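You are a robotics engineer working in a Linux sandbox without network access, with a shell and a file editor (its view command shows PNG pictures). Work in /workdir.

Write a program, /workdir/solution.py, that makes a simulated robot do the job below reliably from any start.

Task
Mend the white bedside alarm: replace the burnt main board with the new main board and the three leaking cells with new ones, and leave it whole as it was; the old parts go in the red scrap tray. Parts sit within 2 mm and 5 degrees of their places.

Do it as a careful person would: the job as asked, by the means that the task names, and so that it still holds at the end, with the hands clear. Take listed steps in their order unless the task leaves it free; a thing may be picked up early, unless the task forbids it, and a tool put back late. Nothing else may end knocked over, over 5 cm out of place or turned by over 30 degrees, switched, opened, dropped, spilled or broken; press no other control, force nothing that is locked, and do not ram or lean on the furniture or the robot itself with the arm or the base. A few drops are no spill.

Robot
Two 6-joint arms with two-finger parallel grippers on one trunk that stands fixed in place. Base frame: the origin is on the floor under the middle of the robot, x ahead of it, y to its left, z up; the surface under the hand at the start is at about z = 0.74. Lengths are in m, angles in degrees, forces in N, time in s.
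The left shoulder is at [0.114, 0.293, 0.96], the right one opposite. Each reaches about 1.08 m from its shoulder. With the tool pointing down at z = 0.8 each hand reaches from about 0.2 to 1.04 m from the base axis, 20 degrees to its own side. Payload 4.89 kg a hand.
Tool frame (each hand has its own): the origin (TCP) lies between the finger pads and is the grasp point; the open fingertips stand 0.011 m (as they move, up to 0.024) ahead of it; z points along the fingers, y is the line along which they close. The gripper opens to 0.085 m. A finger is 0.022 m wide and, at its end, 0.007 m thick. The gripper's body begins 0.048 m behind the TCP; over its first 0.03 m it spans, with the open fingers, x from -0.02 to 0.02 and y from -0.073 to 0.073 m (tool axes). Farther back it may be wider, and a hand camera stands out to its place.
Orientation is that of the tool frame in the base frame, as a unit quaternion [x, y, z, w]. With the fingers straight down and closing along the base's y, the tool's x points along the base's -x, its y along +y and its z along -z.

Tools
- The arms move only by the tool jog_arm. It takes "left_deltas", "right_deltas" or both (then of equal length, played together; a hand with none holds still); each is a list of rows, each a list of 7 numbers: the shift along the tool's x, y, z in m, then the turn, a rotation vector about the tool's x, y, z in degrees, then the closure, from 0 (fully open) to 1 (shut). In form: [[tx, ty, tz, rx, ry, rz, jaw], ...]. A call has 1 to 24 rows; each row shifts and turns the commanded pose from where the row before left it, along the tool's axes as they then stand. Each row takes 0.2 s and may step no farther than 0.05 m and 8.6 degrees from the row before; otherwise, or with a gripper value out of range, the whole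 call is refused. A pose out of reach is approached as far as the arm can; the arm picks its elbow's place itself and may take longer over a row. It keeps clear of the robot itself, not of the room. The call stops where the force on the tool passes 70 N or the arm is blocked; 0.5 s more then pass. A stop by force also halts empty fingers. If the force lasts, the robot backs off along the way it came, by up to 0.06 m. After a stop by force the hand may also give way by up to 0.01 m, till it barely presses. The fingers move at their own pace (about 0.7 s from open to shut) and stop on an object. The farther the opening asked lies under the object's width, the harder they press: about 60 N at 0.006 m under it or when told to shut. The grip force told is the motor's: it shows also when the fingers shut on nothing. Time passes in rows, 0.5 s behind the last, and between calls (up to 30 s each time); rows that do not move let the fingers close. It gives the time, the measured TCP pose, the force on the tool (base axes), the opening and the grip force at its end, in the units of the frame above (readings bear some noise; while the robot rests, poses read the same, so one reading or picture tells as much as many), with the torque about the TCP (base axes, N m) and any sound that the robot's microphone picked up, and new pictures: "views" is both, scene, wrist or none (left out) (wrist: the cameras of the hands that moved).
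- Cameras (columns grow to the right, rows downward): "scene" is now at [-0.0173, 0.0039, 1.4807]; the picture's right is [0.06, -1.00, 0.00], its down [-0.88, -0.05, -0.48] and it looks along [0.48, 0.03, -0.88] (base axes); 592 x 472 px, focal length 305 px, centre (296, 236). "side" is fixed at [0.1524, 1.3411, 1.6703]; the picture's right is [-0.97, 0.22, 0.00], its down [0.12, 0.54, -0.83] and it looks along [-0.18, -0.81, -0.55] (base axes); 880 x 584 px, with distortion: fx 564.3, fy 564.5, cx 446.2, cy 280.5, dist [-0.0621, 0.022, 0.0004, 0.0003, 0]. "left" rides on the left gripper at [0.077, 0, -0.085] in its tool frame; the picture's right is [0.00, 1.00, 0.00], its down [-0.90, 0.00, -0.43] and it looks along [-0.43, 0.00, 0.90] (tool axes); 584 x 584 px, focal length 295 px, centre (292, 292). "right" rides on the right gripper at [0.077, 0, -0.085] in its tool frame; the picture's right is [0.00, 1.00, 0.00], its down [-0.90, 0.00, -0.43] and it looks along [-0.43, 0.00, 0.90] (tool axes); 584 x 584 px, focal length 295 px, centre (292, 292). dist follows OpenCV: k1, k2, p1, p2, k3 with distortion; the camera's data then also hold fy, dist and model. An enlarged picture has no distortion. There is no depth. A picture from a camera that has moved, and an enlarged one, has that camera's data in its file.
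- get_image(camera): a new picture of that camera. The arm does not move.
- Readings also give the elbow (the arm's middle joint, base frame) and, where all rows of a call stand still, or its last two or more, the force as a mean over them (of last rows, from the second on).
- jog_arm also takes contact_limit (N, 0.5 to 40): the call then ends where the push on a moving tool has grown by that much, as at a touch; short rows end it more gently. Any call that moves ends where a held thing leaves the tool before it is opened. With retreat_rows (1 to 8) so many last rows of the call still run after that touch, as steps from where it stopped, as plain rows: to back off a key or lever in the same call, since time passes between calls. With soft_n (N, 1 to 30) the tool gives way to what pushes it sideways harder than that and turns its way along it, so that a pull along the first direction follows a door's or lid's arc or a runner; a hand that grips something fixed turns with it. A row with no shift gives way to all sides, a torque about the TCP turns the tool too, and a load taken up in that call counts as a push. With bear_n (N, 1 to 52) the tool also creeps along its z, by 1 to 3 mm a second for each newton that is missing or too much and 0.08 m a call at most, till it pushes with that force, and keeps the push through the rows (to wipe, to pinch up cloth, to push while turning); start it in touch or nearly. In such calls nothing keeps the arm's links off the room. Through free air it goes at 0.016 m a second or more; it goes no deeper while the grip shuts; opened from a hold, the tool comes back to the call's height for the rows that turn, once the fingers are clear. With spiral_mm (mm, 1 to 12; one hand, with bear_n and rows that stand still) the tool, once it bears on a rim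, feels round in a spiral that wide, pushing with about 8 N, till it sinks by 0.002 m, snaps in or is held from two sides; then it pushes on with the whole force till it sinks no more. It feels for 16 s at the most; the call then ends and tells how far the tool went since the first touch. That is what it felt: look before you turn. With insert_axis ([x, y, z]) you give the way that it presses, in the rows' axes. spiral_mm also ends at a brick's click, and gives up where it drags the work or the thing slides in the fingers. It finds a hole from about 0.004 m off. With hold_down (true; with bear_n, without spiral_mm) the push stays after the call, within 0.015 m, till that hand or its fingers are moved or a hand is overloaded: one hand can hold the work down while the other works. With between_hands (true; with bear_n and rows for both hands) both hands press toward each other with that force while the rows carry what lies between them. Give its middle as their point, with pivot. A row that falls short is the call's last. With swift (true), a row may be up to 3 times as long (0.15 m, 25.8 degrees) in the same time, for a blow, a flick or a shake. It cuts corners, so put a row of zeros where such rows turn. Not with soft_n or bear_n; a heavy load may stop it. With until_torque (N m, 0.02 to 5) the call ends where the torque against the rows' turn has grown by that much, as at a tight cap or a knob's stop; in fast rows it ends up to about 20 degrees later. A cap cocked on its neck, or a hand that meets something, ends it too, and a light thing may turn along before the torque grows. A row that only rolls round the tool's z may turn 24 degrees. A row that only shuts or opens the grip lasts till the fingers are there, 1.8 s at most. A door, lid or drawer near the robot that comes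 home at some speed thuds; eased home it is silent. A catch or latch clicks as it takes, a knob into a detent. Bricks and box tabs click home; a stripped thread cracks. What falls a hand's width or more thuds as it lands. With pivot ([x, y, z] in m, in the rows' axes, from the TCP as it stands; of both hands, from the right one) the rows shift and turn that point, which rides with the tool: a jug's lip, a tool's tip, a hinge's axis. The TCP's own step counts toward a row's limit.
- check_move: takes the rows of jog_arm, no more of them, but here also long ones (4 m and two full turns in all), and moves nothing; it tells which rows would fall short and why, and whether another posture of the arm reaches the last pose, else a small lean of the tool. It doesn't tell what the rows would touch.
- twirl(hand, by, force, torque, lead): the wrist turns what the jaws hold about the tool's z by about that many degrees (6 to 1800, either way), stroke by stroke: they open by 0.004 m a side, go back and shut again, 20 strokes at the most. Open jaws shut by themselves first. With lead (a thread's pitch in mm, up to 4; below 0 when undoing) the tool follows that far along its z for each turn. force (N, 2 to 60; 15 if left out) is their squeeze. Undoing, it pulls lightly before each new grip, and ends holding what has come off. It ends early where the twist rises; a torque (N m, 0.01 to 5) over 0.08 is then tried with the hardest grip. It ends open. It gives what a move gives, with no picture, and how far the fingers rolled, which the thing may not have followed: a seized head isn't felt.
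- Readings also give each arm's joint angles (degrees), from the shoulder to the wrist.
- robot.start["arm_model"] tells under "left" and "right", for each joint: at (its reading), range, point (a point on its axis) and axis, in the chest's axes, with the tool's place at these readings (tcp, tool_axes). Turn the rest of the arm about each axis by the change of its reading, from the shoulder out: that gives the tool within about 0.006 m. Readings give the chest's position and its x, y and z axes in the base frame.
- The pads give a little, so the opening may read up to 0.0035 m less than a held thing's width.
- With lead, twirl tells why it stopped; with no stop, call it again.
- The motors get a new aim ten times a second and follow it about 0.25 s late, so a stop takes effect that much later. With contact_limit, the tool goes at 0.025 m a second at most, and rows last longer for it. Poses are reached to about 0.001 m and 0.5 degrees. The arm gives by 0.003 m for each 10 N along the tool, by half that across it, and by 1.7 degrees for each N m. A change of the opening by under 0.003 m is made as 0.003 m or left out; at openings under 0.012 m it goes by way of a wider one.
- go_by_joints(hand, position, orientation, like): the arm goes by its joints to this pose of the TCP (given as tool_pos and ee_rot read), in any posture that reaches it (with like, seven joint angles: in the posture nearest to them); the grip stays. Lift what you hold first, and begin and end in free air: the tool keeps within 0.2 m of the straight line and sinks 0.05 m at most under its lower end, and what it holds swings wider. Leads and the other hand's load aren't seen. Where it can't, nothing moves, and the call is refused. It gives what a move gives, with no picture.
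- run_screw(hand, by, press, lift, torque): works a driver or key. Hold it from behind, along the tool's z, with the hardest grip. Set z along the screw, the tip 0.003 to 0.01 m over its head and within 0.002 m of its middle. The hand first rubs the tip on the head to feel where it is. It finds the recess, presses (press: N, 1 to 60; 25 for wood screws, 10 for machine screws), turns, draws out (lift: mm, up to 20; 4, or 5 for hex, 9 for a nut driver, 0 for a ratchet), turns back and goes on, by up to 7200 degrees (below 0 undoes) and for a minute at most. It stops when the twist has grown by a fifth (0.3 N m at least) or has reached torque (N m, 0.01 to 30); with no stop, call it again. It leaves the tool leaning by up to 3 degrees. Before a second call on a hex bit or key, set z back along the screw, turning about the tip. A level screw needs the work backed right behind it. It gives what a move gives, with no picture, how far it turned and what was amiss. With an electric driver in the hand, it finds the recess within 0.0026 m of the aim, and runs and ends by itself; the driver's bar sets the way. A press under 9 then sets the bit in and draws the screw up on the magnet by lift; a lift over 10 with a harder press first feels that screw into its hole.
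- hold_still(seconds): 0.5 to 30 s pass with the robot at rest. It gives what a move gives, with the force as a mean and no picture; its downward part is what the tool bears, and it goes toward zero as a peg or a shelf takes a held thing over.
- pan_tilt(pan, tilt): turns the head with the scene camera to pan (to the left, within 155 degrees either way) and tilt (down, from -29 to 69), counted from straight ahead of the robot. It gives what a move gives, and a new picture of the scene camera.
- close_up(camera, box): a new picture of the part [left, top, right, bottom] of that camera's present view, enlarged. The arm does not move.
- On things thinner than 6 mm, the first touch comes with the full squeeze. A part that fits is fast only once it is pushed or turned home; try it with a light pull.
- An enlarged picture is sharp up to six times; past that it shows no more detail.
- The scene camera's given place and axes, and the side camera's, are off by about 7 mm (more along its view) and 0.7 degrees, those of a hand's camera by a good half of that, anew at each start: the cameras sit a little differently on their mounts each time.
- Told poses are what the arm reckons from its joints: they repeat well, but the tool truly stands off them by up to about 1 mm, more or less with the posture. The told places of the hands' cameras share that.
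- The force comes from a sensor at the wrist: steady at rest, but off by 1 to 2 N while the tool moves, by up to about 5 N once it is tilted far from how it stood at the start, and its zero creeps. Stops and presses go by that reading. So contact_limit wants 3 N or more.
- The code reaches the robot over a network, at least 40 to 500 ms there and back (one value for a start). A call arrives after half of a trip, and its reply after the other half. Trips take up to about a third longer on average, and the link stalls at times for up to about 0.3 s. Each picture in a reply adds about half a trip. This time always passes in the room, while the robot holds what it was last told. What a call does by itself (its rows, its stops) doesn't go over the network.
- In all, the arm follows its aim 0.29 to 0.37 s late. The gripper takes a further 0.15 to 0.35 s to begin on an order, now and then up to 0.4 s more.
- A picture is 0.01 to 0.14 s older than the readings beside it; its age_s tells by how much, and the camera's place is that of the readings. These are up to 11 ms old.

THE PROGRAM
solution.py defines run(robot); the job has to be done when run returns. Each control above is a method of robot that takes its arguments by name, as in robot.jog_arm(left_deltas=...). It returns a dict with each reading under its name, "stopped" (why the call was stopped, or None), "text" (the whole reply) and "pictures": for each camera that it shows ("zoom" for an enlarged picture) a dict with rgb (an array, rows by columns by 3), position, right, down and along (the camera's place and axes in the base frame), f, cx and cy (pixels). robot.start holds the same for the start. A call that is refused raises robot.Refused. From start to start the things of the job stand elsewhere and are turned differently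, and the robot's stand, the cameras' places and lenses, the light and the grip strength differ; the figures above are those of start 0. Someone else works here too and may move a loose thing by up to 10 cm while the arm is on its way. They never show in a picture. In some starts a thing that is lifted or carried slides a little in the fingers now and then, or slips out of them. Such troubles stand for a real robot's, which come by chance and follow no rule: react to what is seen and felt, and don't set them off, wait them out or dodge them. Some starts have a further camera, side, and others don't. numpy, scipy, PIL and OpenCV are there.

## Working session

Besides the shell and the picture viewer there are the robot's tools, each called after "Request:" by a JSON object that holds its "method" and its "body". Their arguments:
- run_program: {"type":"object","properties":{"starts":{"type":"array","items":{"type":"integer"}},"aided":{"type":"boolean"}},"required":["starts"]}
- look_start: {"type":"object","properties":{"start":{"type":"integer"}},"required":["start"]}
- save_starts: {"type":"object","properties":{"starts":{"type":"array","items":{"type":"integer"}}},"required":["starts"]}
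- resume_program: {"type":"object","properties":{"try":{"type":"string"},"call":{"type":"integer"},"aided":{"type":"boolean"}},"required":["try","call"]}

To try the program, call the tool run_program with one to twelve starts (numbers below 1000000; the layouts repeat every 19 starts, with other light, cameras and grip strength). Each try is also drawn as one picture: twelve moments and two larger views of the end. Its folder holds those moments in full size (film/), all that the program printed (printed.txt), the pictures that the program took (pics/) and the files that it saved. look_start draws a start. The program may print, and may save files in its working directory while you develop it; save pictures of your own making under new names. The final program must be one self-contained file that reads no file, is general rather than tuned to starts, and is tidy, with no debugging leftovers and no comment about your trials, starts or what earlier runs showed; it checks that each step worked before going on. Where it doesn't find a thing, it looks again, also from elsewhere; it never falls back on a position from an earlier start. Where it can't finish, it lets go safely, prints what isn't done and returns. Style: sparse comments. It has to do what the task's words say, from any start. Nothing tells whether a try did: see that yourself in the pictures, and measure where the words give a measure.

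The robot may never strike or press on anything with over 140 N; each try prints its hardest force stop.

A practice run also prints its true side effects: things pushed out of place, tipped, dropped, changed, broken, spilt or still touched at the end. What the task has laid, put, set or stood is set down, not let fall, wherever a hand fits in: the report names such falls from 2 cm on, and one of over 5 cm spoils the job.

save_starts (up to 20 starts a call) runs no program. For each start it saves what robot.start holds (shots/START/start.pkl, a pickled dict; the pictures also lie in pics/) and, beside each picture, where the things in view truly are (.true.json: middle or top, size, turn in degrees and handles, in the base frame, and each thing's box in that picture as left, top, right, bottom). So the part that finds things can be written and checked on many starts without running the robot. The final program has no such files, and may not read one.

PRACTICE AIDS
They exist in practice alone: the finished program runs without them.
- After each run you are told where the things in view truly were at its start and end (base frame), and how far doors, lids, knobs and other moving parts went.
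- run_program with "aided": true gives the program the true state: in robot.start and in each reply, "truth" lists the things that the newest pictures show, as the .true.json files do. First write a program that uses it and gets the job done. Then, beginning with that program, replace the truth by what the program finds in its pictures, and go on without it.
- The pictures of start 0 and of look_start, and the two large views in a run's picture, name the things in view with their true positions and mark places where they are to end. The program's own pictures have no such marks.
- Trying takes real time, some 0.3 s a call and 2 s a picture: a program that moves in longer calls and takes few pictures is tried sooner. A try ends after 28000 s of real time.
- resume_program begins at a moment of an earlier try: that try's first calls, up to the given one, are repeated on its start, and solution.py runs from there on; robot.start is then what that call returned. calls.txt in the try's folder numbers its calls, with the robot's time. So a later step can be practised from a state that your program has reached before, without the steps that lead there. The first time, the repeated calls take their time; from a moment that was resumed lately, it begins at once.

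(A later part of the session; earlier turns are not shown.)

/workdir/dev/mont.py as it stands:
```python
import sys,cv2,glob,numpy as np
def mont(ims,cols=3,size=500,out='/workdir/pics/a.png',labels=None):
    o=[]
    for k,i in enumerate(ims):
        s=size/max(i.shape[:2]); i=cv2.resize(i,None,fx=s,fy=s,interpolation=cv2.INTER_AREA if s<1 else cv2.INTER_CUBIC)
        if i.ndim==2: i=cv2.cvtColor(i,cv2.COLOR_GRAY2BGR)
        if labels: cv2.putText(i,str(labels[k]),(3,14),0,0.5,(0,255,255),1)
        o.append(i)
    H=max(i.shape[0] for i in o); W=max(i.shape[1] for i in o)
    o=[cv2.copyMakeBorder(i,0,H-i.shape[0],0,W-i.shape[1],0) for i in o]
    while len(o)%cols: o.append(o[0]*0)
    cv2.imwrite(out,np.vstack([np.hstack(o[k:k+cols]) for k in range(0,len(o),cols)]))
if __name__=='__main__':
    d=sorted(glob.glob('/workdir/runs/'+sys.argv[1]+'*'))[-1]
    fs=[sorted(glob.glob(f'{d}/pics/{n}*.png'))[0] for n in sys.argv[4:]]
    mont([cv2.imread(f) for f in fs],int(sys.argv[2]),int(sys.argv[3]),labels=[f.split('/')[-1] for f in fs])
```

View /workdir/pics/a.png

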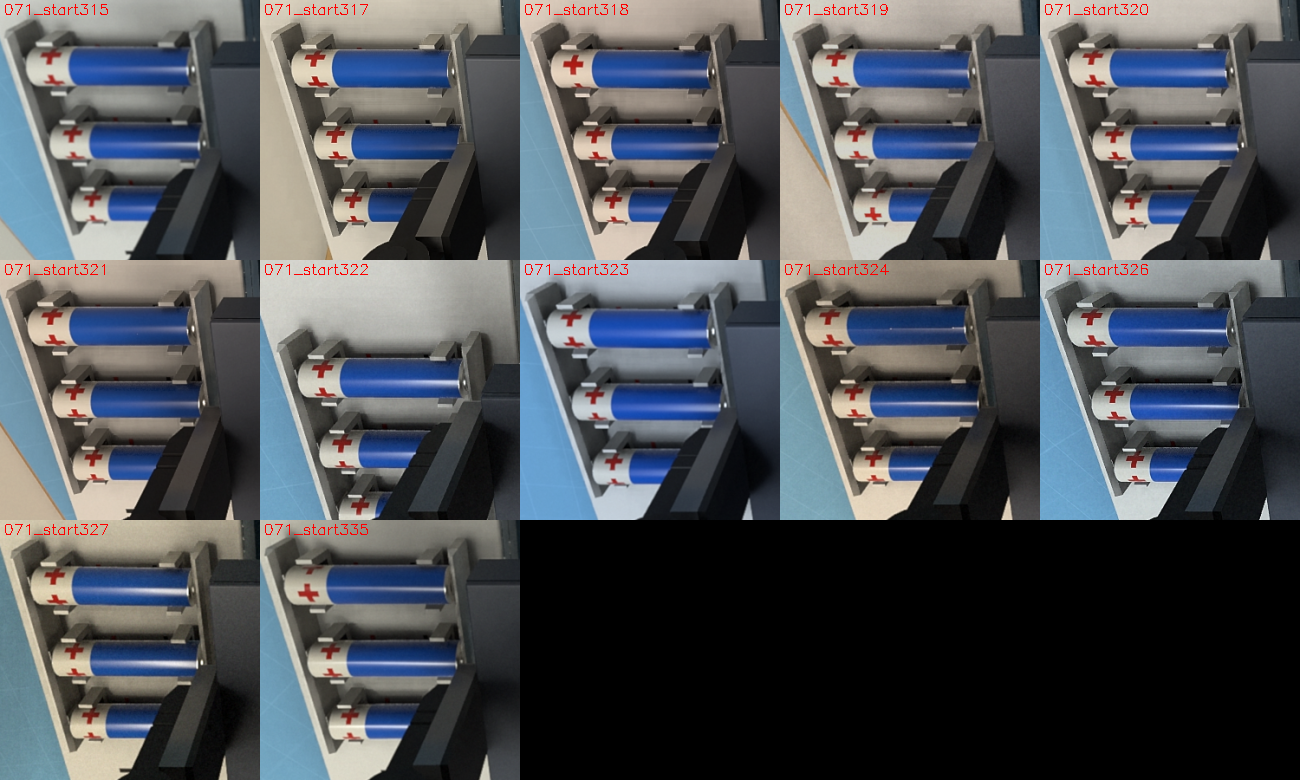

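View /workdir/pics/b.png

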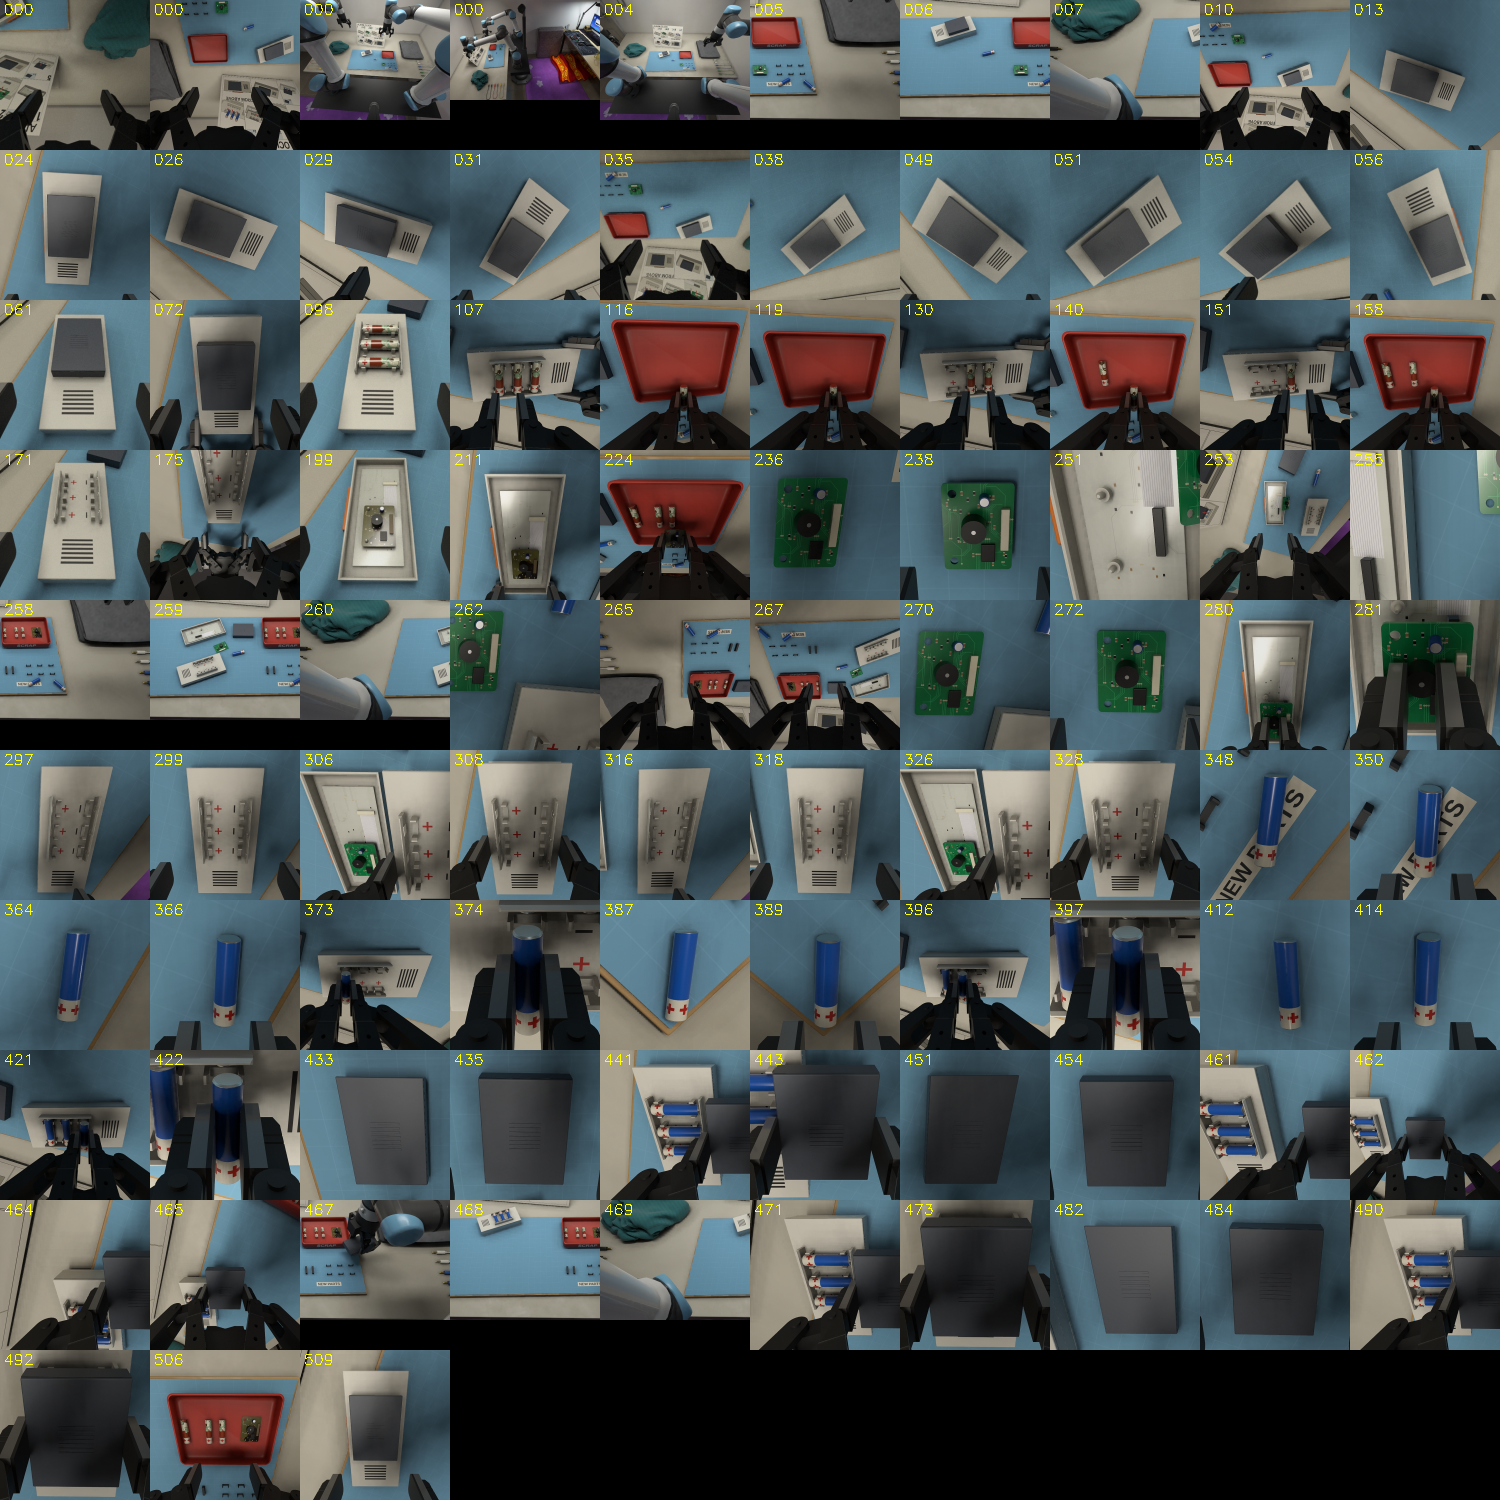

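```bash
cd /workdir && cmp solution.py dev/solution_v12.py && echo same && python3 -c "import ast;ast.parse(open('solution.py').read());print('parses')" && wc -l solution.py && grep -n "open(\|imwrite\|pickle\|truth\|np.load\|np.save" solution.py; ls; ls -d */071* 2>/dev/null; cat dev/all.py
```

```text
same
parses
1732 solution.py
dev
pics
runs
shots
solution.py
src
src_v1
src_v2
start0
runs/071_start315
runs/071_start317
runs/071_start318
runs/071_start319
runs/071_start320
runs/071_start321
runs/071_start322
runs/071_start323
runs/071_start324
runs/071_start326
runs/071_start327
runs/071_start335
import sys,glob,cv2
sys.path.insert(0,'/workdir/dev')
from mont import mont
d=glob.glob('/workdir/runs/'+sys.argv[1])[0]
fs=[f for f in sorted(glob.glob(d+'/pics/*.png')) if int(f.split('/')[-1][:3])>=int(sys.argv[3])]
mont([cv2.imread(f) for f in fs],10,150,out='/workdir/pics/'+sys.argv[2]+'.png',labels=[f.split('/')[-1][:3] for f in fs])
```

```bash
cd /workdir && for s in 318 322; do echo == $s; cat runs/071_start$s/printed.txt | head -20; grep -n -B6 -A6 "hold_still" runs/071_start$s/calls.txt | cut -c1-200; done
```

```text
== 318
The clock is mended.
209-209 490.4 s close_up
210-210 495.2 s jog_arm
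211-211 496.8 s jog_arm
212-212 498.6 s jog_arm
213-213 500.6 s jog_arm
214-214 502.5 s jog_arm
215:215 503.9 s hold_still
216-216 505.8 s jog_arm
217-217 507.6 s jog_arm
218-218 509.3 s jog_arm
219-219 511.1 s jog_arm
220-220 511.5 s close_up
221-221 514.0 s jog_arm
== 322
The clock is mended.
157-157 352.9 s jog_arm
158-158 356.2 s jog_arm
159-159 356.4 s close_up
160-160 361.2 s jog_arm
161-161 363.1 s jog_arm
162-162 364.6 s jog_arm
163:163 365.9 s hold_still
164-164 367.4 s jog_arm
165-165 369.1 s jog_arm
166-166 370.6 s jog_arm
167-167 373.9 s jog_arm
168-168 375.8 s jog_arm
169-169 380.4 s jog_arm
```

```bash
cd /workdir && sed -n 1,600p solution.py
```

```text
"""Mends the bedside alarm: new main board, new cells, old parts into the scrap tray.

The left hand holds the clock, the right hand does the work. Every part is measured by
fitting its edges to a hand-camera picture just before it is gripped or put in.
Lengths are in metres and angles in degrees; poses are 4 x 4 matrices in the base frame.
"""
import copy
from functools import partial

import cv2
import numpy as np
from numpy.linalg import inv, norm
from scipy.spatial.transform import Rotation


# Geometry

def frame(x=0.0, y=0.0, z=0.0, yaw=0.0, pitch=0.0, roll=0.0):
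    pose = np.eye(4)
    pose[:3, :3] = Rotation.from_euler('ZYX', [yaw, pitch, roll], degrees=True).as_matrix()
    pose[:3, 3] = x, y, z
    return pose


def nudge(step):
    """Pose of a shift and a rotation vector in radians."""
    pose = np.eye(4)
    pose[:3, :3] = cv2.Rodrigues(np.array(step[3:], float))[0]
    pose[:3, 3] = step[:3]
    return pose


def apply(pose, points):
    return np.asarray(points, float) @ pose[:3, :3].T + pose[:3, 3]


def wrap(angle):
    return (angle + 180) % 360 - 180


def heading(pose):
    return np.degrees(np.arctan2(pose[1, 0], pose[0, 0]))


def apart(a, b):
    """Distance and angle between two poses."""
    turn = Rotation.from_matrix(a[:3, :3].T @ b[:3, :3]).magnitude()
    return norm(a[:3, 3] - b[:3, 3]), np.degrees(turn)


def raised(pose, by):
    return frame(z=by) @ pose


def at_height(pose, z):
    return raised(pose, z - pose[2, 3])


def levelled(pose):
    return frame(*pose[:3, 3], heading(pose))


def depth(pose, box, points):
    """How far inside a box points lie, seen from above; below 0 outside it."""
    local = apply(inv(levelled(pose)), points)[..., :2]
    return np.minimum(local - box[0, :2], box[1, :2] - local).min(-1)


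def raster(xs, ys, zs):
    return np.stack(np.meshgrid(xs, ys, zs, indexing='ij'), -1).astype(float)


def lattice(xs, ys, zs=0.0):
    return raster(xs, ys, zs).reshape(-1, 3)


def patch(x0, x1, y0, y1, z=0.0, step=0.005):
    return lattice(np.linspace(x0, x1, int((x1 - x0) / step) + 2),
                   np.linspace(y0, y1, int((y1 - y0) / step) + 2), z)


# Shapes. An edge sample is a row of point, tangent and the side it is seen from.

def edge(a, b, seen_from=(0, 0, 1), step=0.004):
    a, b = np.array(a, float), np.array(b, float)
    count = max(1, int(norm(b - a) / step))
    points = a + np.outer((np.arange(count) + 0.5) / count, b - a)
    return np.hstack([points, np.tile([*(b - a) / norm(b - a), *seen_from], (count, 1))])


def rectangle(length, width, z, x=0.0, y=0.0, corner=0.001, walls=False, step=0.004):
    """Edges of a level rectangle; with walls, each is seen only from outside its wall."""
    a, b, sides = length / 2, width / 2, []
    for s in (-1, 1):
        sides.append(edge((x - a + corner, y + s * b, z), (x + a - corner, y + s * b, z),
                          (0, s, 0) if walls else (0, 0, 1), step))
        sides.append(edge((x + s * a, y - b + corner, z), (x + s * a, y + b - corner, z),
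                          (s, 0, 0) if walls else (0, 0, 1), step))
    return np.vstack(sides)


def placed(pose, samples):
    turn = pose[:3, :3].T
    return np.hstack([apply(pose, samples[:, :3]), samples[:, 3:6] @ turn, samples[:, 6:] @ turn])


def border(length, width, z, step=0.01):
    return rectangle(length, width, z, step=step)[:, :3]


class Shape:
    """A part's edges and colours in its own frame, whose origin is under its middle."""

    def __init__(self, size, edges, colours):
        self.box = np.array([[-0.5, -0.5, 0], [0.5, 0.5, 1]]) * size
        self.samples = np.vstack(edges)
        self.colours = colours

    def edges(self, eye):
        sight = eye - self.samples[:, :3]
        facing = np.sum(sight * self.samples[:, 6:], 1) / norm(sight, axis=1)
        return self.samples[facing > 0.08]


class Cylinder:
    """A cell, with the origin in its middle and x pointing to its minus end."""

    RADIUS, MINUS, BAND, PLUS = 0.00525, 0.0211, -0.0102, -0.0213

    def __init__(self, colours):
        self.box = np.array([[-1], [1]]) * [0.02225, self.RADIUS, self.RADIUS]
        self.colours = colours

    def edges(self, eye):
        middle = np.arctan2(eye[2], eye[1])
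        half = np.arccos(min(1.0, self.RADIUS / norm(eye[1:])))
        out = []
        for angle in (middle - half, middle + half):
            y, z = self.RADIUS * np.cos(angle), self.RADIUS * np.sin(angle)
            out.append(edge((self.PLUS + 0.001, y, z), (self.MINUS - 0.001, y, z), step=0.0025))
        for x, count in ((self.MINUS, 5), (self.BAND, 7), (self.PLUS, 3)):
            for angle in middle + np.linspace(-0.6, 0.6, count):
                c, s = np.cos(angle), np.sin(angle)
                out.append([[x, self.RADIUS * c, self.RADIUS * s, 0, -s, c, 0, c, s]])
        return np.vstack(out)


# The clock lies on its face; its x runs from the grille to the far end, its y to the snooze bar.
SHELL_SEAT = frame(z=0.010)
LID_SEAT = frame(0.014, 0, 0.026)
BOARD_SEAT = frame(-0.0224, 0, 0.011)
CELL_SEATS = [frame(x, -0.0005, 0.033, yaw=-90) for x in (0.038, 0.014, -0.010)]
MAT_THICKNESS = 0.011

SHELL_EDGES = np.vstack(
    [rectangle(0.15, 0.07, 0.016)]
    + [edge((x, -0.014, 0.016), (x, 0.014, 0.016), step=0.009)
       for slot in range(6) for x in -0.06125 + 0.00436 * slot + np.array([-0.001, 0.001])])
MARK_EDGES = np.vstack(
    [edge((x - 0.003, y, 0.016), (x + 0.003, y, 0.016), step=0.003)
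     for x in (0.038, 0.014, -0.010) for y in (-0.00985, -0.00855)])
LID_EDGES = np.vstack([rectangle(0.075, 0.055, 0.015), rectangle(0.075, 0.055, 0, walls=True)])
CASE_FOOT = rectangle(0.15, 0.07, 0, walls=True, step=0.008)
BUZZER = frame(0.002, 0.002, 0.0105)
BOARD_EDGES = np.vstack(
    [rectangle(0.046, 0.034, 0.0016, corner=0.002, step=0.0025),
     rectangle(0.046, 0.034, 0, corner=0.002, walls=True),
     rectangle(0.022, 0.004, 0.004, y=-0.013, step=0.003)]
    + [placed(BUZZER @ frame(yaw=yaw), edge((0.006, -0.001, 0), (0.006, 0.001, 0)))
       for yaw in range(0, 360, 20)])
BOARD_PATCH = border(0.040, 0.028, 0.0016, 0.005)


def housing(z):
    return [('plain', border(0.142, 0.062, z)), ('ground', border(0.17, 0.09, 0))]


CLOSED_CLOCK = Shape((0.15, 0.07, 0.041), [placed(SHELL_SEAT, SHELL_EDGES), CASE_FOOT,
                                           placed(LID_SEAT, LID_EDGES)], housing(0.026))
OPEN_BAY = Shape((0.15, 0.07, 0.038), [placed(SHELL_SEAT, SHELL_EDGES), CASE_FOOT], housing(0.026))
CASE = Shape((0.15, 0.07, 0.016),
             [rectangle(0.1503, 0.0702, 0.0145), rectangle(0.147, 0.0669, 0.0145, step=0.008),
              rectangle(0.124, 0.0498, 0.0061), edge((-0.027, 0.039, 0.0105), (0.027, 0.039, 0.0105))],
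             housing(0.014))
SHELL = Shape((0.15, 0.07, 0.016), [SHELL_EDGES, MARK_EDGES], housing(0.016))
LID = Shape((0.075, 0.055, 0.015), [LID_EDGES],
            [('plain', border(0.065, 0.045, 0.015)), ('ground', border(0.095, 0.075, 0))])
NEW_BOARD = Shape((0.046, 0.034, 0.010), [BOARD_EDGES], [('green', BOARD_PATCH)])
OLD_BOARD = Shape((0.046, 0.034, 0.010), [BOARD_EDGES], [('dull', BOARD_PATCH)])
NEW_CELL = Cylinder([('blue', patch(-0.008, 0.019, -0.003, 0.003, 0, 0.004)),
                     ('pale', patch(-0.019, -0.014, -0.002, 0.002, 0, 0.002))])
OLD_CELL = Cylinder([('warm', patch(-0.008, -0.003, -0.002, 0.002, 0.004, 0.002)),
                     ('dull', patch(-0.02, -0.012, -0.003, 0.003, 0.004, 0.002))])
TRAY = Shape((0.17, 0.12, 0.026), [rectangle(0.17, 0.12, 0.024, corner=0.012, step=0.008)],
             [('red', border(0.16, 0.11, 0.024)), ('ground', border(0.19, 0.14, 0.024))])
MAT = Shape((0.64, 0.32, 0), [rectangle(0.638, 0.318, 0, step=0.02)],
            [('mat', border(0.62, 0.30, 0, 0.03)), ('plain', border(0.66, 0.34, 0, 0.03))])


# Pictures

MAT_TINT = np.array([-0.31, 0.14])
LIKELY_CASTS = np.outer([-1, 0, 1, 2], [0.09, -0.06])
CONTRAST = np.array([[1 / 3, 1 / 3, 1 / 3], [1, 0, -1], [-0.5, 1, -0.5]], np.float32).T


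def tint(rgb):
    """Red and blue against green, in logarithms."""
    logs = np.log(rgb + 8)
    return logs[..., [0, 2]] - logs[..., 1:2]


def colour_shares(tints):
    """How far each pixel is of each colour, from 0 to 1."""
    def ramp(value, low, high):
        return np.clip((value - low) / (high - low), 0, 1)

    r, b = tints[..., 0], tints[..., 1]
    blue = ramp(b, 0.28, 0.48) * ramp(-r, -0.2, 0)
    green = ramp(-r, 0.02, 0.15) * ramp(-b, 0.05, 0.2)
    red = ramp(r, 0.25, 0.45)
    cool = ramp(b - r, 0.18, 0.34)
    return {'blue': blue, 'green': green, 'red': red,
            'mat': cool * (1 - blue) * (1 - green),
            'plain': (1 - cool) * (1 - red) * (1 - green),
            'pale': 1 - cool,
            'ground': (1 - red) * (0.7 + 0.3 * cool),
            'dull': (1 - cool) * (1 - red),
            'warm': ramp(r - b, 0.2, 0.45)}


class View:
    """A picture with its camera's pose and colour cast, and the boxes that may hide things in it."""

    def __init__(self, picture, blinds=(), cast=(0.0, 0.0)):
        self.pose = np.eye(4)
        axes = np.array([picture['right'], picture['down'], picture['along']]).T
        self.pose[:3, :3] = Rotation.from_matrix(axes).as_matrix()
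        self.pose[:3, 3] = picture['position']
        self.f = picture['f']
        self.centre = np.array([picture['cx'], picture['cy']]) - 0.5
        self.rgb = cv2.GaussianBlur(picture['rgb'].astype(np.float32), (0, 0), 0.9)
        self.blinds, self.cast = list(blinds), cast

    def remounted(self, mount):
        other = copy.copy(self)
        other.pose = self.pose @ mount
        return other

    def without(self, blinds):
        other = copy.copy(self)
        other.blinds = self.blinds + blinds
        return other

    def pixels(self, points, mount=np.eye(4)):
        local = apply(inv(self.pose @ mount), points)
        scale = self.f / np.maximum(local[..., 2], 1e-3)
        return self.centre + local[..., :2] * scale[..., None], scale

    def shows(self, points):
        pixels = self.pixels(points)[0]
        shown = np.all((pixels > 2) & (pixels < np.array(self.rgb.shape[1::-1]) - 3), -1)
        for pose, (low, high) in self.blinds:
            into = inv(pose)
            eye = apply(into, self.pose[:3, 3])
            ray = apply(into, points) - eye + 1e-9
            a, b = (low - eye) / ray, (high - eye) / ray
            enter, leave = np.minimum(a, b).max(-1), np.maximum(a, b).min(-1)
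            shown &= (enter > leave) | (enter > 1) | (leave < 0)
        return shown

    def window(self, points):
        """The part of the picture that holds these points, as left, top, right, bottom."""
        pixels, size = self.pixels(points)[0], np.array(self.rgb.shape[1::-1])
        low = np.clip(pixels.min(0), 0, size - 50)
        return [int(v) for v in (*low, *np.clip(pixels.max(0), low + 50, size))]

    def sample(self, pixels, blur=0.0):
        rgb = cv2.GaussianBlur(self.rgb, (0, 0), blur) if blur > 0.7 else self.rgb
        return cv2.remap(rgb, pixels.astype(np.float32), None, cv2.INTER_LINEAR,
                         borderMode=cv2.BORDER_REPLICATE)


def colour_cast(views, mat):
    """How far the mat's tint in these pictures is off its true one."""
    points = apply(mat, patch(-0.3, 0.3, -0.14, 0.14, step=0.01))
    rgb = [view.sample(view.pixels(points)[0][None])[0][view.shows(points)] for view in views]
    return np.median(tint(np.vstack(rgb)), 0) - MAT_TINT


def find_edges(view, samples, reach):
    """For each sample: the nearby image edge as a pixel and a normal, and its strength."""
    pixels, scale = view.pixels(samples[:, :3])
    along = view.pixels(samples[:, :3] + 0.0012 * samples[:, 3:6])[0] - pixels
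    normal = along[:, ::-1] * [1, -1] / (norm(along, axis=1)[:, None] + 1e-9)
    span = max(2, int(np.ceil(reach * np.median(scale))))
    offsets = np.arange(-span - 2, span + 3)
    line = pixels[:, None] + offsets[:, None] * normal[:, None]
    profile = np.mean([view.sample(line + t * along[:, None]) for t in np.linspace(-1, 1, 5)], 0)
    slope = norm((profile[:, 2:] - profile[:, :-2]) @ CONTRAST, axis=2)
    slope /= profile.mean((1, 2))[:, None] + 15
    before, middle, after = slope[:, :-2], slope[:, 1:-1], slope[:, 2:]
    peaks = np.where((middle >= before) & (middle > after), middle, 0)
    best = np.argmax(np.sqrt(peaks) * np.exp(-(offsets[2:-2] / span) ** 2), 1)
    pick = np.arange(len(best)), best
    bend = np.maximum(2 * middle[pick] - before[pick] - after[pick], 1e-6)
    shift = best - span + np.clip(0.5 * (after[pick] - before[pick]) / bend, -0.5, 0.5)
    return pixels + shift[:, None] * normal, normal, peaks[pick]


def spread(x=0.0, y=0.0, z=0.0, roll=0.0, pitch=0.0, yaw=0.0):
    return np.array([x, y, z, *np.radians([roll, pitch, yaw])])


LEVEL = spread(x=0.02, y=0.02, yaw=10)


def fit(shape, views, pose, free=LEVEL, free_mount=spread(), reach=0.003):
    """Fits a shape to pictures. Gives its pose, the share of its visible edges that were
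    found (those along it count as much as those across), and the correction of the mount."""
    sigma = np.concatenate([free, free_mount])
    loose = np.flatnonzero(sigma)
    state, share = np.zeros(12), 0.0
    for window in np.geomspace(reach, 0.0008, 6):
        now, mount = pose @ nudge(state[:6]), nudge(state[6:])
        found = []
        for view in views:
            seen = view.remounted(mount)
            samples = shape.edges(apply(inv(now), seen.pose[:3, 3]))
            samples = samples[seen.shows(apply(now, samples[:, :3]))]
            if len(samples) >= 8:
                found.append((view, samples, *find_edges(seen, placed(now, samples), window)))
        if not found:
            return pose, 0.0, np.eye(4)

        def misses(values):
            part, camera, out = pose @ nudge(values[:6]), nudge(values[6:]), []
            for view, samples, target, normal, _ in found:
                pixels, scale = view.pixels(apply(part, samples[:, :3]), camera)
                out.append(np.sum((pixels - target) * normal, 1) / scale)
            return np.concatenate(out)

        trust = np.clip(np.concatenate([f[4] for f in found]) / 0.06, 0, 1) ** 2
        miss = misses(state)
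        slopes = np.array([(misses(state + 1e-5 * np.eye(12)[i]) - miss) / 1e-5 for i in loose]).T
        step = np.zeros(len(loose))
        for scale in (window / 2, window / 3, window / 4, window / 4):
            weight = trust / (1 + ((miss + slopes @ step) / scale) ** 2) ** 2 / 0.0003 ** 2
            prior = sigma[loose] ** -2
            step = -np.linalg.solve(slopes.T * weight @ slopes + np.diag(prior),
                                    slopes.T * weight @ miss + prior * state[loose])
        state[loose] += step
        hits = (np.abs(miss + slopes @ step) < 0.0005) & (trust > 0.3)
        along = np.concatenate([np.abs(f[1][:, 3]) > 0.5 for f in found])
        share = np.mean([hits[group].sum() / max(group.sum(), 6) for group in (along, ~along)])
    return pose @ nudge(state[:6]), share, nudge(state[6:])


def best_fit(shape, views, guesses, *free, **options):
    """The pose and share of the best fit from several guesses; the first wins a tie."""
    return max((fit(shape, views, guess, *free, **options)[:2] for guess in guesses), key=lambda f: f[1])


def fit_in_fingers(shape, view, pose):
    """Fits a held part's height in the fingers; gives how far it has sunk and the share found."""
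    samples = shape.edges(apply(inv(pose), view.pose[:3, 3]))
    samples = samples[view.shows(apply(pose, samples[:, :3]))]
    shown = Shape((0, 0, 0), [samples], ())
    fits = [fit(shown, [view], raised(pose, z), spread(z=0.005), reach=0.0012)
            for z in np.arange(-4, 2) * 0.002]
    strengths = [np.sqrt(find_edges(view, placed(f[0], samples), 0.0002)[2]).sum() for f in fits]
    best, share, _ = fits[np.argmax(strengths)]
    return pose[2, 3] - best[2, 3], share


class Plan:
    """The pictures redrawn from straight above, for one height."""

    def __init__(self, views, xs, ys, z):
        points = raster(xs, ys, z)[:, :, 0]
        self.known = np.zeros(points.shape[:2], bool)
        rgb = np.zeros(points.shape, np.float32)
        tints = np.zeros((*self.known.shape, 2), np.float32)
        for view in views:
            pixels, scale = view.pixels(points)
            fresh = view.shows(points) & ~self.known
            if fresh.any():
                rgb[fresh] = view.sample(pixels, 0.4 * (xs[1] - xs[0]) * np.median(scale[fresh]))[fresh]
                tints[fresh] = tint(rgb[fresh]) - view.cast
                self.known |= fresh
        self.colours = colour_shares(tints)
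        self.grey = rgb.mean(2).astype(np.uint8)
        dx, dy = np.gradient(rgb @ CONTRAST, axis=(0, 1))
        power = np.sum(dx * dx + dy * dy, 2) + (0.04 * (rgb.mean(2) + 15)) ** 2
        self.grain = np.sum(dx * dx - dy * dy, 2) / power, np.sum(2 * dx * dy, 2) / power
        self.known = cv2.erode(self.known.astype(np.uint8), np.ones((3, 3))) > 0
        self.layers = {}

    def obstacles(self):
        """Where the mat is covered, or darker than around, with a margin of two cells."""
        dark = self.grey + 8.0 < 0.75 * (cv2.medianBlur(self.grey, 15) + 8.0)
        return cv2.dilate((dark | (self.layer('mat') < 0.5)).astype(np.uint8), np.ones((5, 5))) > 0

    def layer(self, key):
        """Evidence for a colour, or for edges whose normal lies at key * 10 degrees."""
        if key not in self.layers:
            if isinstance(key, str):
                values = self.colours[key]
            else:
                angle = np.radians(20 * key)
                values = np.maximum(self.grain[0] * np.cos(angle) + self.grain[1] * np.sin(angle), 0)
            self.layers[key] = np.where(self.known, values, 0.4).astype(np.float32)
        return self.layers[key]


def search(shape, views, guess, radius, turn=180):
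    """The best level pose of a shape within a radius and a turn of a guess, and its score."""
    extent = norm(shape.box[1, :2])
    cell = np.clip(radius / 60, 0.0008, max(0.0016, extent / 40))
    pad, half = int(1.5 * extent / cell) + 3, int(radius / cell)
    ticks = np.arange(-half - pad, half + pad + 1) * cell
    xs, ys, side = guess[0, 3] + ticks, guess[1, 3] + ticks, 2 * half + 1
    plans = {}

    def evidence(points, keys):
        total = np.zeros((side, side), np.float32)
        for (x, y, z), key in zip(points, keys):
            level = round(z / 0.002)
            if level not in plans:
                plans[level] = Plan(views, xs, ys, guess[2, 3] + 0.002 * level)
            i, j = pad + round(x / cell), pad + round(y / cell)
            total += plans[level].layer(key)[i:i + side, j:j + side]
        return total / len(points)

    samples = shape.edges(np.array([0, 0, 10.0]))
    samples = samples[np.linspace(0, len(samples) - 1, min(90, len(samples))).astype(int)]
    step = np.degrees(1.5 * cell / extent)
    best = 0.0, guess
    for yaw in heading(guess) + np.linspace(-turn, turn, 2 * int(turn / step) + 3):
        turned = placed(frame(yaw=yaw), samples)
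        normals = np.degrees(np.arctan2(turned[:, 3], -turned[:, 4]))
        score = evidence(turned[:, :3], np.round(normals / 10).astype(int) % 18)
        for name, points in shape.colours:
            score *= evidence(apply(frame(yaw=yaw), points), [name] * len(points))
        i, j = np.unravel_index(np.argmax(score), score.shape)
        if score[i, j] > best[0]:
            best = score[i, j], frame(xs[pad + i], ys[pad + j], guess[2, 3], yaw)
    return best[1], best[0]


def dark_in_all(views, points):
    """Which points are dark in all the pictures that show them, and in two at least."""
    shown, dark = 0, True
    for view in views:
        seen = view.shows(points)
        grey = view.sample(view.pixels(points)[0][None])[0].mean(1)
        dark &= ~seen | (grey < 0.62 * np.median(grey))
        shown += seen
    return dark & (shown > 1)


def shows_plus_signs(views, pose):
    """Whether a new cell at this pose has its red crosses on a white band at its plus end."""
    band = np.array([[x, Cylinder.RADIUS * np.sin(a), Cylinder.RADIUS * np.cos(a)]
                     for x in np.linspace(-0.0195, -0.012, 12) for a in np.linspace(-0.8, 0.8, 14)])
    tints = np.vstack([tint(view.sample(view.pixels(apply(pose, band))[0][None])[0]) - view.cast
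                       for view in views])
    redness = tints[:, 0] - np.maximum(tints[:, 1], 0)
    return np.percentile(redness, 95) > 0.25 > np.percentile(redness, 25)


# The robot

class Trouble(Exception):
    """A step did not work out."""


class Slipped(Trouble):
    """The held part has left the fingers."""

    def __init__(self, hand, part):
        super().__init__(f'the {part.name} slipped')
        self.hand, self.part = hand, part


WIDE = 0.0855
GIVE = 0.00023
RESOLUTION = 0.001
POINTING_DOWN = frame(roll=180)
STAND_STILL = [[0] * 6] * 2


def fingertip(width):
    """How far the fingertips stand ahead of the TCP at this opening."""
    swing = np.sin(np.radians(-5.4)) + width / 0.1143
    return 0.011 + 0.05715 * (np.sqrt(1 - swing ** 2) - np.cos(np.radians(40.6)))


def grip_at(x, y, z, width, yaw=0.0, lean=0.0, along=0.0):
    """Tool pose that puts a point of the fingertips' line, this far along it, at x, y, z."""
    return frame(x, y, z, yaw, lean) @ POINTING_DOWN @ frame(-along, 0, -fingertip(width))


class Link:
    """The robot with its latest readings and the sounds heard."""

    def __init__(self, robot):
        self.robot, self.last, self.heard = robot, robot.start, ''

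    def call(self, tool, **arguments):
        try:
            reply = getattr(self.robot, tool)(**arguments)
        except self.robot.Refused as refusal:
            raise Trouble(f'{tool} was refused: {refusal}')
        if 'left_tool_pos' in reply:
            self.last = reply
        self.heard += ' '.join(line for line in reply['text'].splitlines() if 'heard' in line)
        return reply

    def close_up(self, camera, box):
        return self.call('close_up', camera=camera, box=box)['pictures']['zoom']


class Arm:
    """Joint angles for a tool pose, from the robot's arm model."""

    ELBOW, ROLL = (25, 156.5), 170

    def __init__(self, start, name):
        model, joints = start['arm_model'][name], [0, 1, 3, 4, 5, 6]
        chest = np.eye(4)
        chest[:3, :3], chest[:3, 3] = np.transpose(start['chest axes']), start['chest position']
        self.home = np.radians(model['at'])[joints]
        self.points = apply(chest, model['point'])[joints]
        self.axes = (model['axis'] @ chest[:3, :3].T)[joints]
        self.tool = np.eye(4)
        self.tool[:3, :3], self.tool[:3, 3] = np.transpose(model['tool_axes']), model['tcp']
        self.tool = chest @ self.tool
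        self.sense = np.sign(self.axes[5] @ self.tool[:3, 2])

    def solve(self, goal):
        """The joint angles that come nearest to a pose, and whether they get there."""
        angles = self.home.copy()
        angles[5] -= self.sense * np.radians(wrap(heading(goal) - heading(self.tool)))
        for _ in range(40):
            chain, points, axes = np.eye(4), [], []
            for point, axis, turn in zip(self.points, self.axes, angles - self.home):
                points.append(apply(chain, point))
                axes.append(chain[:3, :3] @ axis)
                chain = chain @ nudge([*point, *axis * turn]) @ nudge([*-point, 0, 0, 0])
            tool = chain @ self.tool
            twist = cv2.Rodrigues(goal[:3, :3] @ tool[:3, :3].T)[0].ravel()
            error = np.concatenate([goal[:3, 3] - tool[:3, 3], 0.3 * twist])
            if norm(error) < 0.001:
                break
            slopes = np.hstack([np.cross(axes, tool[:3, 3] - points), 0.3 * np.array(axes)]).T
            step = np.linalg.solve(slopes.T @ slopes + 1e-4 * np.eye(6), slopes.T @ error)
            angles += step * min(1, 0.35 / np.abs(step).max())
        return wrap(np.degrees(angles)), norm(error) < 0.001

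    def reaches(self, goal, margin=0):
        """Whether the elbow is neither stretched nor folded up at this pose."""
        angles, there = self.solve(goal)
        return there and self.ELBOW[0] + margin < angles[2] < self.ELBOW[1] - margin

    def roll(self, goal):
        """How far the wrist is turned from its middle, counted like the heading."""
        return -self.sense * self.solve(goal)[0][5]

    def within_roll(self, goal):
        roll = self.roll(goal)
        return goal @ frame(yaw=roll - np.clip(roll, -self.ROLL, self.ROLL))

    def within_reach(self, goal):
        """The pose, shifted toward the middle of the arm's range as far as is needed."""
        out = goal[:2, 3] - self.points[0, :2]
        step = frame(*out / norm(out) * (0.01 if norm(out) < 0.65 else -0.01))
        for _ in range(30):
            if self.reaches(goal, -2):
                break
            goal = step @ goal
        return goal


class Hand:
    def __init__(self, link, name, rest):
        self.link, self.name, self.rest = link, name, rest
        self.arm = Arm(link.robot.start, name)
        self.opening = WIDE
        self.bias, self.cast = 0.0, np.zeros(2)
        self.part = self.held = None
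        self.lens = View(link.robot.start['pictures'][name])
        self.camera, self.mount = inv(self.pose) @ self.lens.pose, np.eye(4)

    def reading(self, what):
        return self.link.last[f'{self.name}_{what}']

    @property
    def pose(self):
        pose = frame(*self.reading('tool_pos'))
```

```bash
cd /workdir && ls runs/071_start318/pics | tr '\n' ' '; echo; ls runs/071_start322/pics | tr '\n' ' '; echo; python3 dev/all.py 071_start318 a 150; python3 dev/all.py 071_start322 b 100
```

```text
000_left.json 000_left.png 000_right.json 000_right.png 000_scene.json 000_scene.png 000_side.json 000_side.png 004_scene.json 004_scene.png 005_zoom.json 005_zoom.png 006_zoom.json 006_zoom.png 007_zoom.json 007_zoom.png 010_right.json 010_right.png 013_zoom.json 013_zoom.png 024_zoom.json 024_zoom.png 026_zoom.json 026_zoom.png 029_zoom.json 029_zoom.png 031_zoom.json 031_zoom.png 035_left.json 035_left.png 038_zoom.json 038_zoom.png 049_zoom.json 049_zoom.png 051_zoom.json 051_zoom.png 054_zoom.json 054_zoom.png 056_zoom.json 056_zoom.png 061_zoom.json 061_zoom.png 071_zoom.json 071_zoom.png 092_zoom.json 092_zoom.png 102_zoom.json 102_zoom.png 111_zoom.json 111_zoom.png 121_zoom.json 121_zoom.png 130_zoom.json 130_zoom.png 140_zoom.json 140_zoom.png 149_zoom.json 149_zoom.png 162_zoom.json 162_zoom.png 167_zoom.json 167_zoom.png 192_zoom.json 192_zoom.png 200_zoom.json 200_zoom.png 210_zoom.json 210_zoom.png 222_zoom.json 222_zoom.png 224_zoom.json 224_zoom.png 231_zoom.json 231_zoom.png 232_zoom.json 232_zoom.png 247_zoom.json 247_zoom.png 249_zoom.json 249_zoom.png 261_zoom.json 261_zoom.png 263_zoom.json 263_zoom.png 265_zoom.json 265_zoom.png 273_zoom.json 273_zoom.png 275_zoom.json 275_zoom.png 292_zoom.json 292_zoom.png 294_zoom.json 294_zoom.png 309_zoom.json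 309_zoom.png 311_zoom.json 311_zoom.png 318_zoom.json 318_zoom.png 319_zoom.json 319_zoom.png 331_zoom.json 331_zoom.png 333_zoom.json 333_zoom.png 341_zoom.json 341_zoom.png 342_zoom.json 342_zoom.png 353_zoom.json 353_zoom.png 355_zoom.json 355_zoom.png 363_zoom.json 363_zoom.png 364_zoom.json 364_zoom.png 376_zoom.json 376_zoom.png 378_zoom.json 378_zoom.png 385_zoom.json 385_zoom.png 387_zoom.json 387_zoom.png 401_zoom.json 401_zoom.png 404_zoom.json 404_zoom.png 
000_left.json 000_left.png 000_right.json 000_right.png 000_scene.json 000_scene.png 000_side.json 000_side.png 004_scene.json 004_scene.png 005_zoom.json 005_zoom.png 006_zoom.json 006_zoom.png 007_zoom.json 007_zoom.png 010_right.json 010_right.png 013_zoom.json 013_zoom.png 024_zoom.json 024_zoom.png 026_zoom.json 026_zoom.png 029_zoom.json 029_zoom.png 031_zoom.json 031_zoom.png 035_left.json 035_left.png 038_zoom.json 038_zoom.png 049_zoom.json 049_zoom.png 051_zoom.json 051_zoom.png 054_zoom.json 054_zoom.png 056_zoom.json 056_zoom.png 061_zoom.json 061_zoom.png 071_zoom.json 071_zoom.png 093_zoom.json 093_zoom.png 104_zoom.json 104_zoom.png 119_zoom.json 119_zoom.png 129_zoom.json 129_zoom.png 137_zoom.json 137_zoom.png 148_zoom.json 148_zoom.png 158_zoom.json 158_zoom.png 168_zoom.json 168_zoom.png 178_zoom.json 178_zoom.png 190_zoom.json 190_zoom.png 194_zoom.json 194_zoom.png 208_zoom.json 208_zoom.png 211_zoom.json 211_zoom.png 236_zoom.json 236_zoom.png 245_zoom.json 245_zoom.png 266_zoom.json 266_zoom.png 274_zoom.json 274_zoom.png 276_zoom.json 276_zoom.png 283_zoom.json 283_zoom.png 284_zoom.json 284_zoom.png 300_zoom.json 300_zoom.png 302_zoom.json 302_zoom.png 309_zoom.json 309_zoom.png 311_zoom.json 311_zoom.png 329_zoom.json 329_zoom.png 331_zoom.json 331_zoom.png 340_zoom.json 340_zoom.png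 341_zoom.json 341_zoom.png 356_zoom.json 356_zoom.png 359_zoom.json 359_zoom.png 367_zoom.json 367_zoom.png 368_zoom.json 368_zoom.png 381_zoom.json 381_zoom.png 383_zoom.json 383_zoom.png 389_zoom.json 389_zoom.png 390_zoom.json 390_zoom.png 400_zoom.json 400_zoom.png 402_zoom.json 402_zoom.png 410_zoom.json 410_zoom.png 412_right.json 412_right.png 414_zoom.json 414_zoom.png 416_zoom.json 416_zoom.png 421_zoom.json 421_zoom.png 423_zoom.json 423_zoom.png 439_zoom.json 439_zoom.png 441_zoom.json 441_zoom.png 449_zoom.json 449_zoom.png 451_zoom.json 451_zoom.png 465_zoom.json 465_zoom.png 467_zoom.json 467_zoom.png 
```

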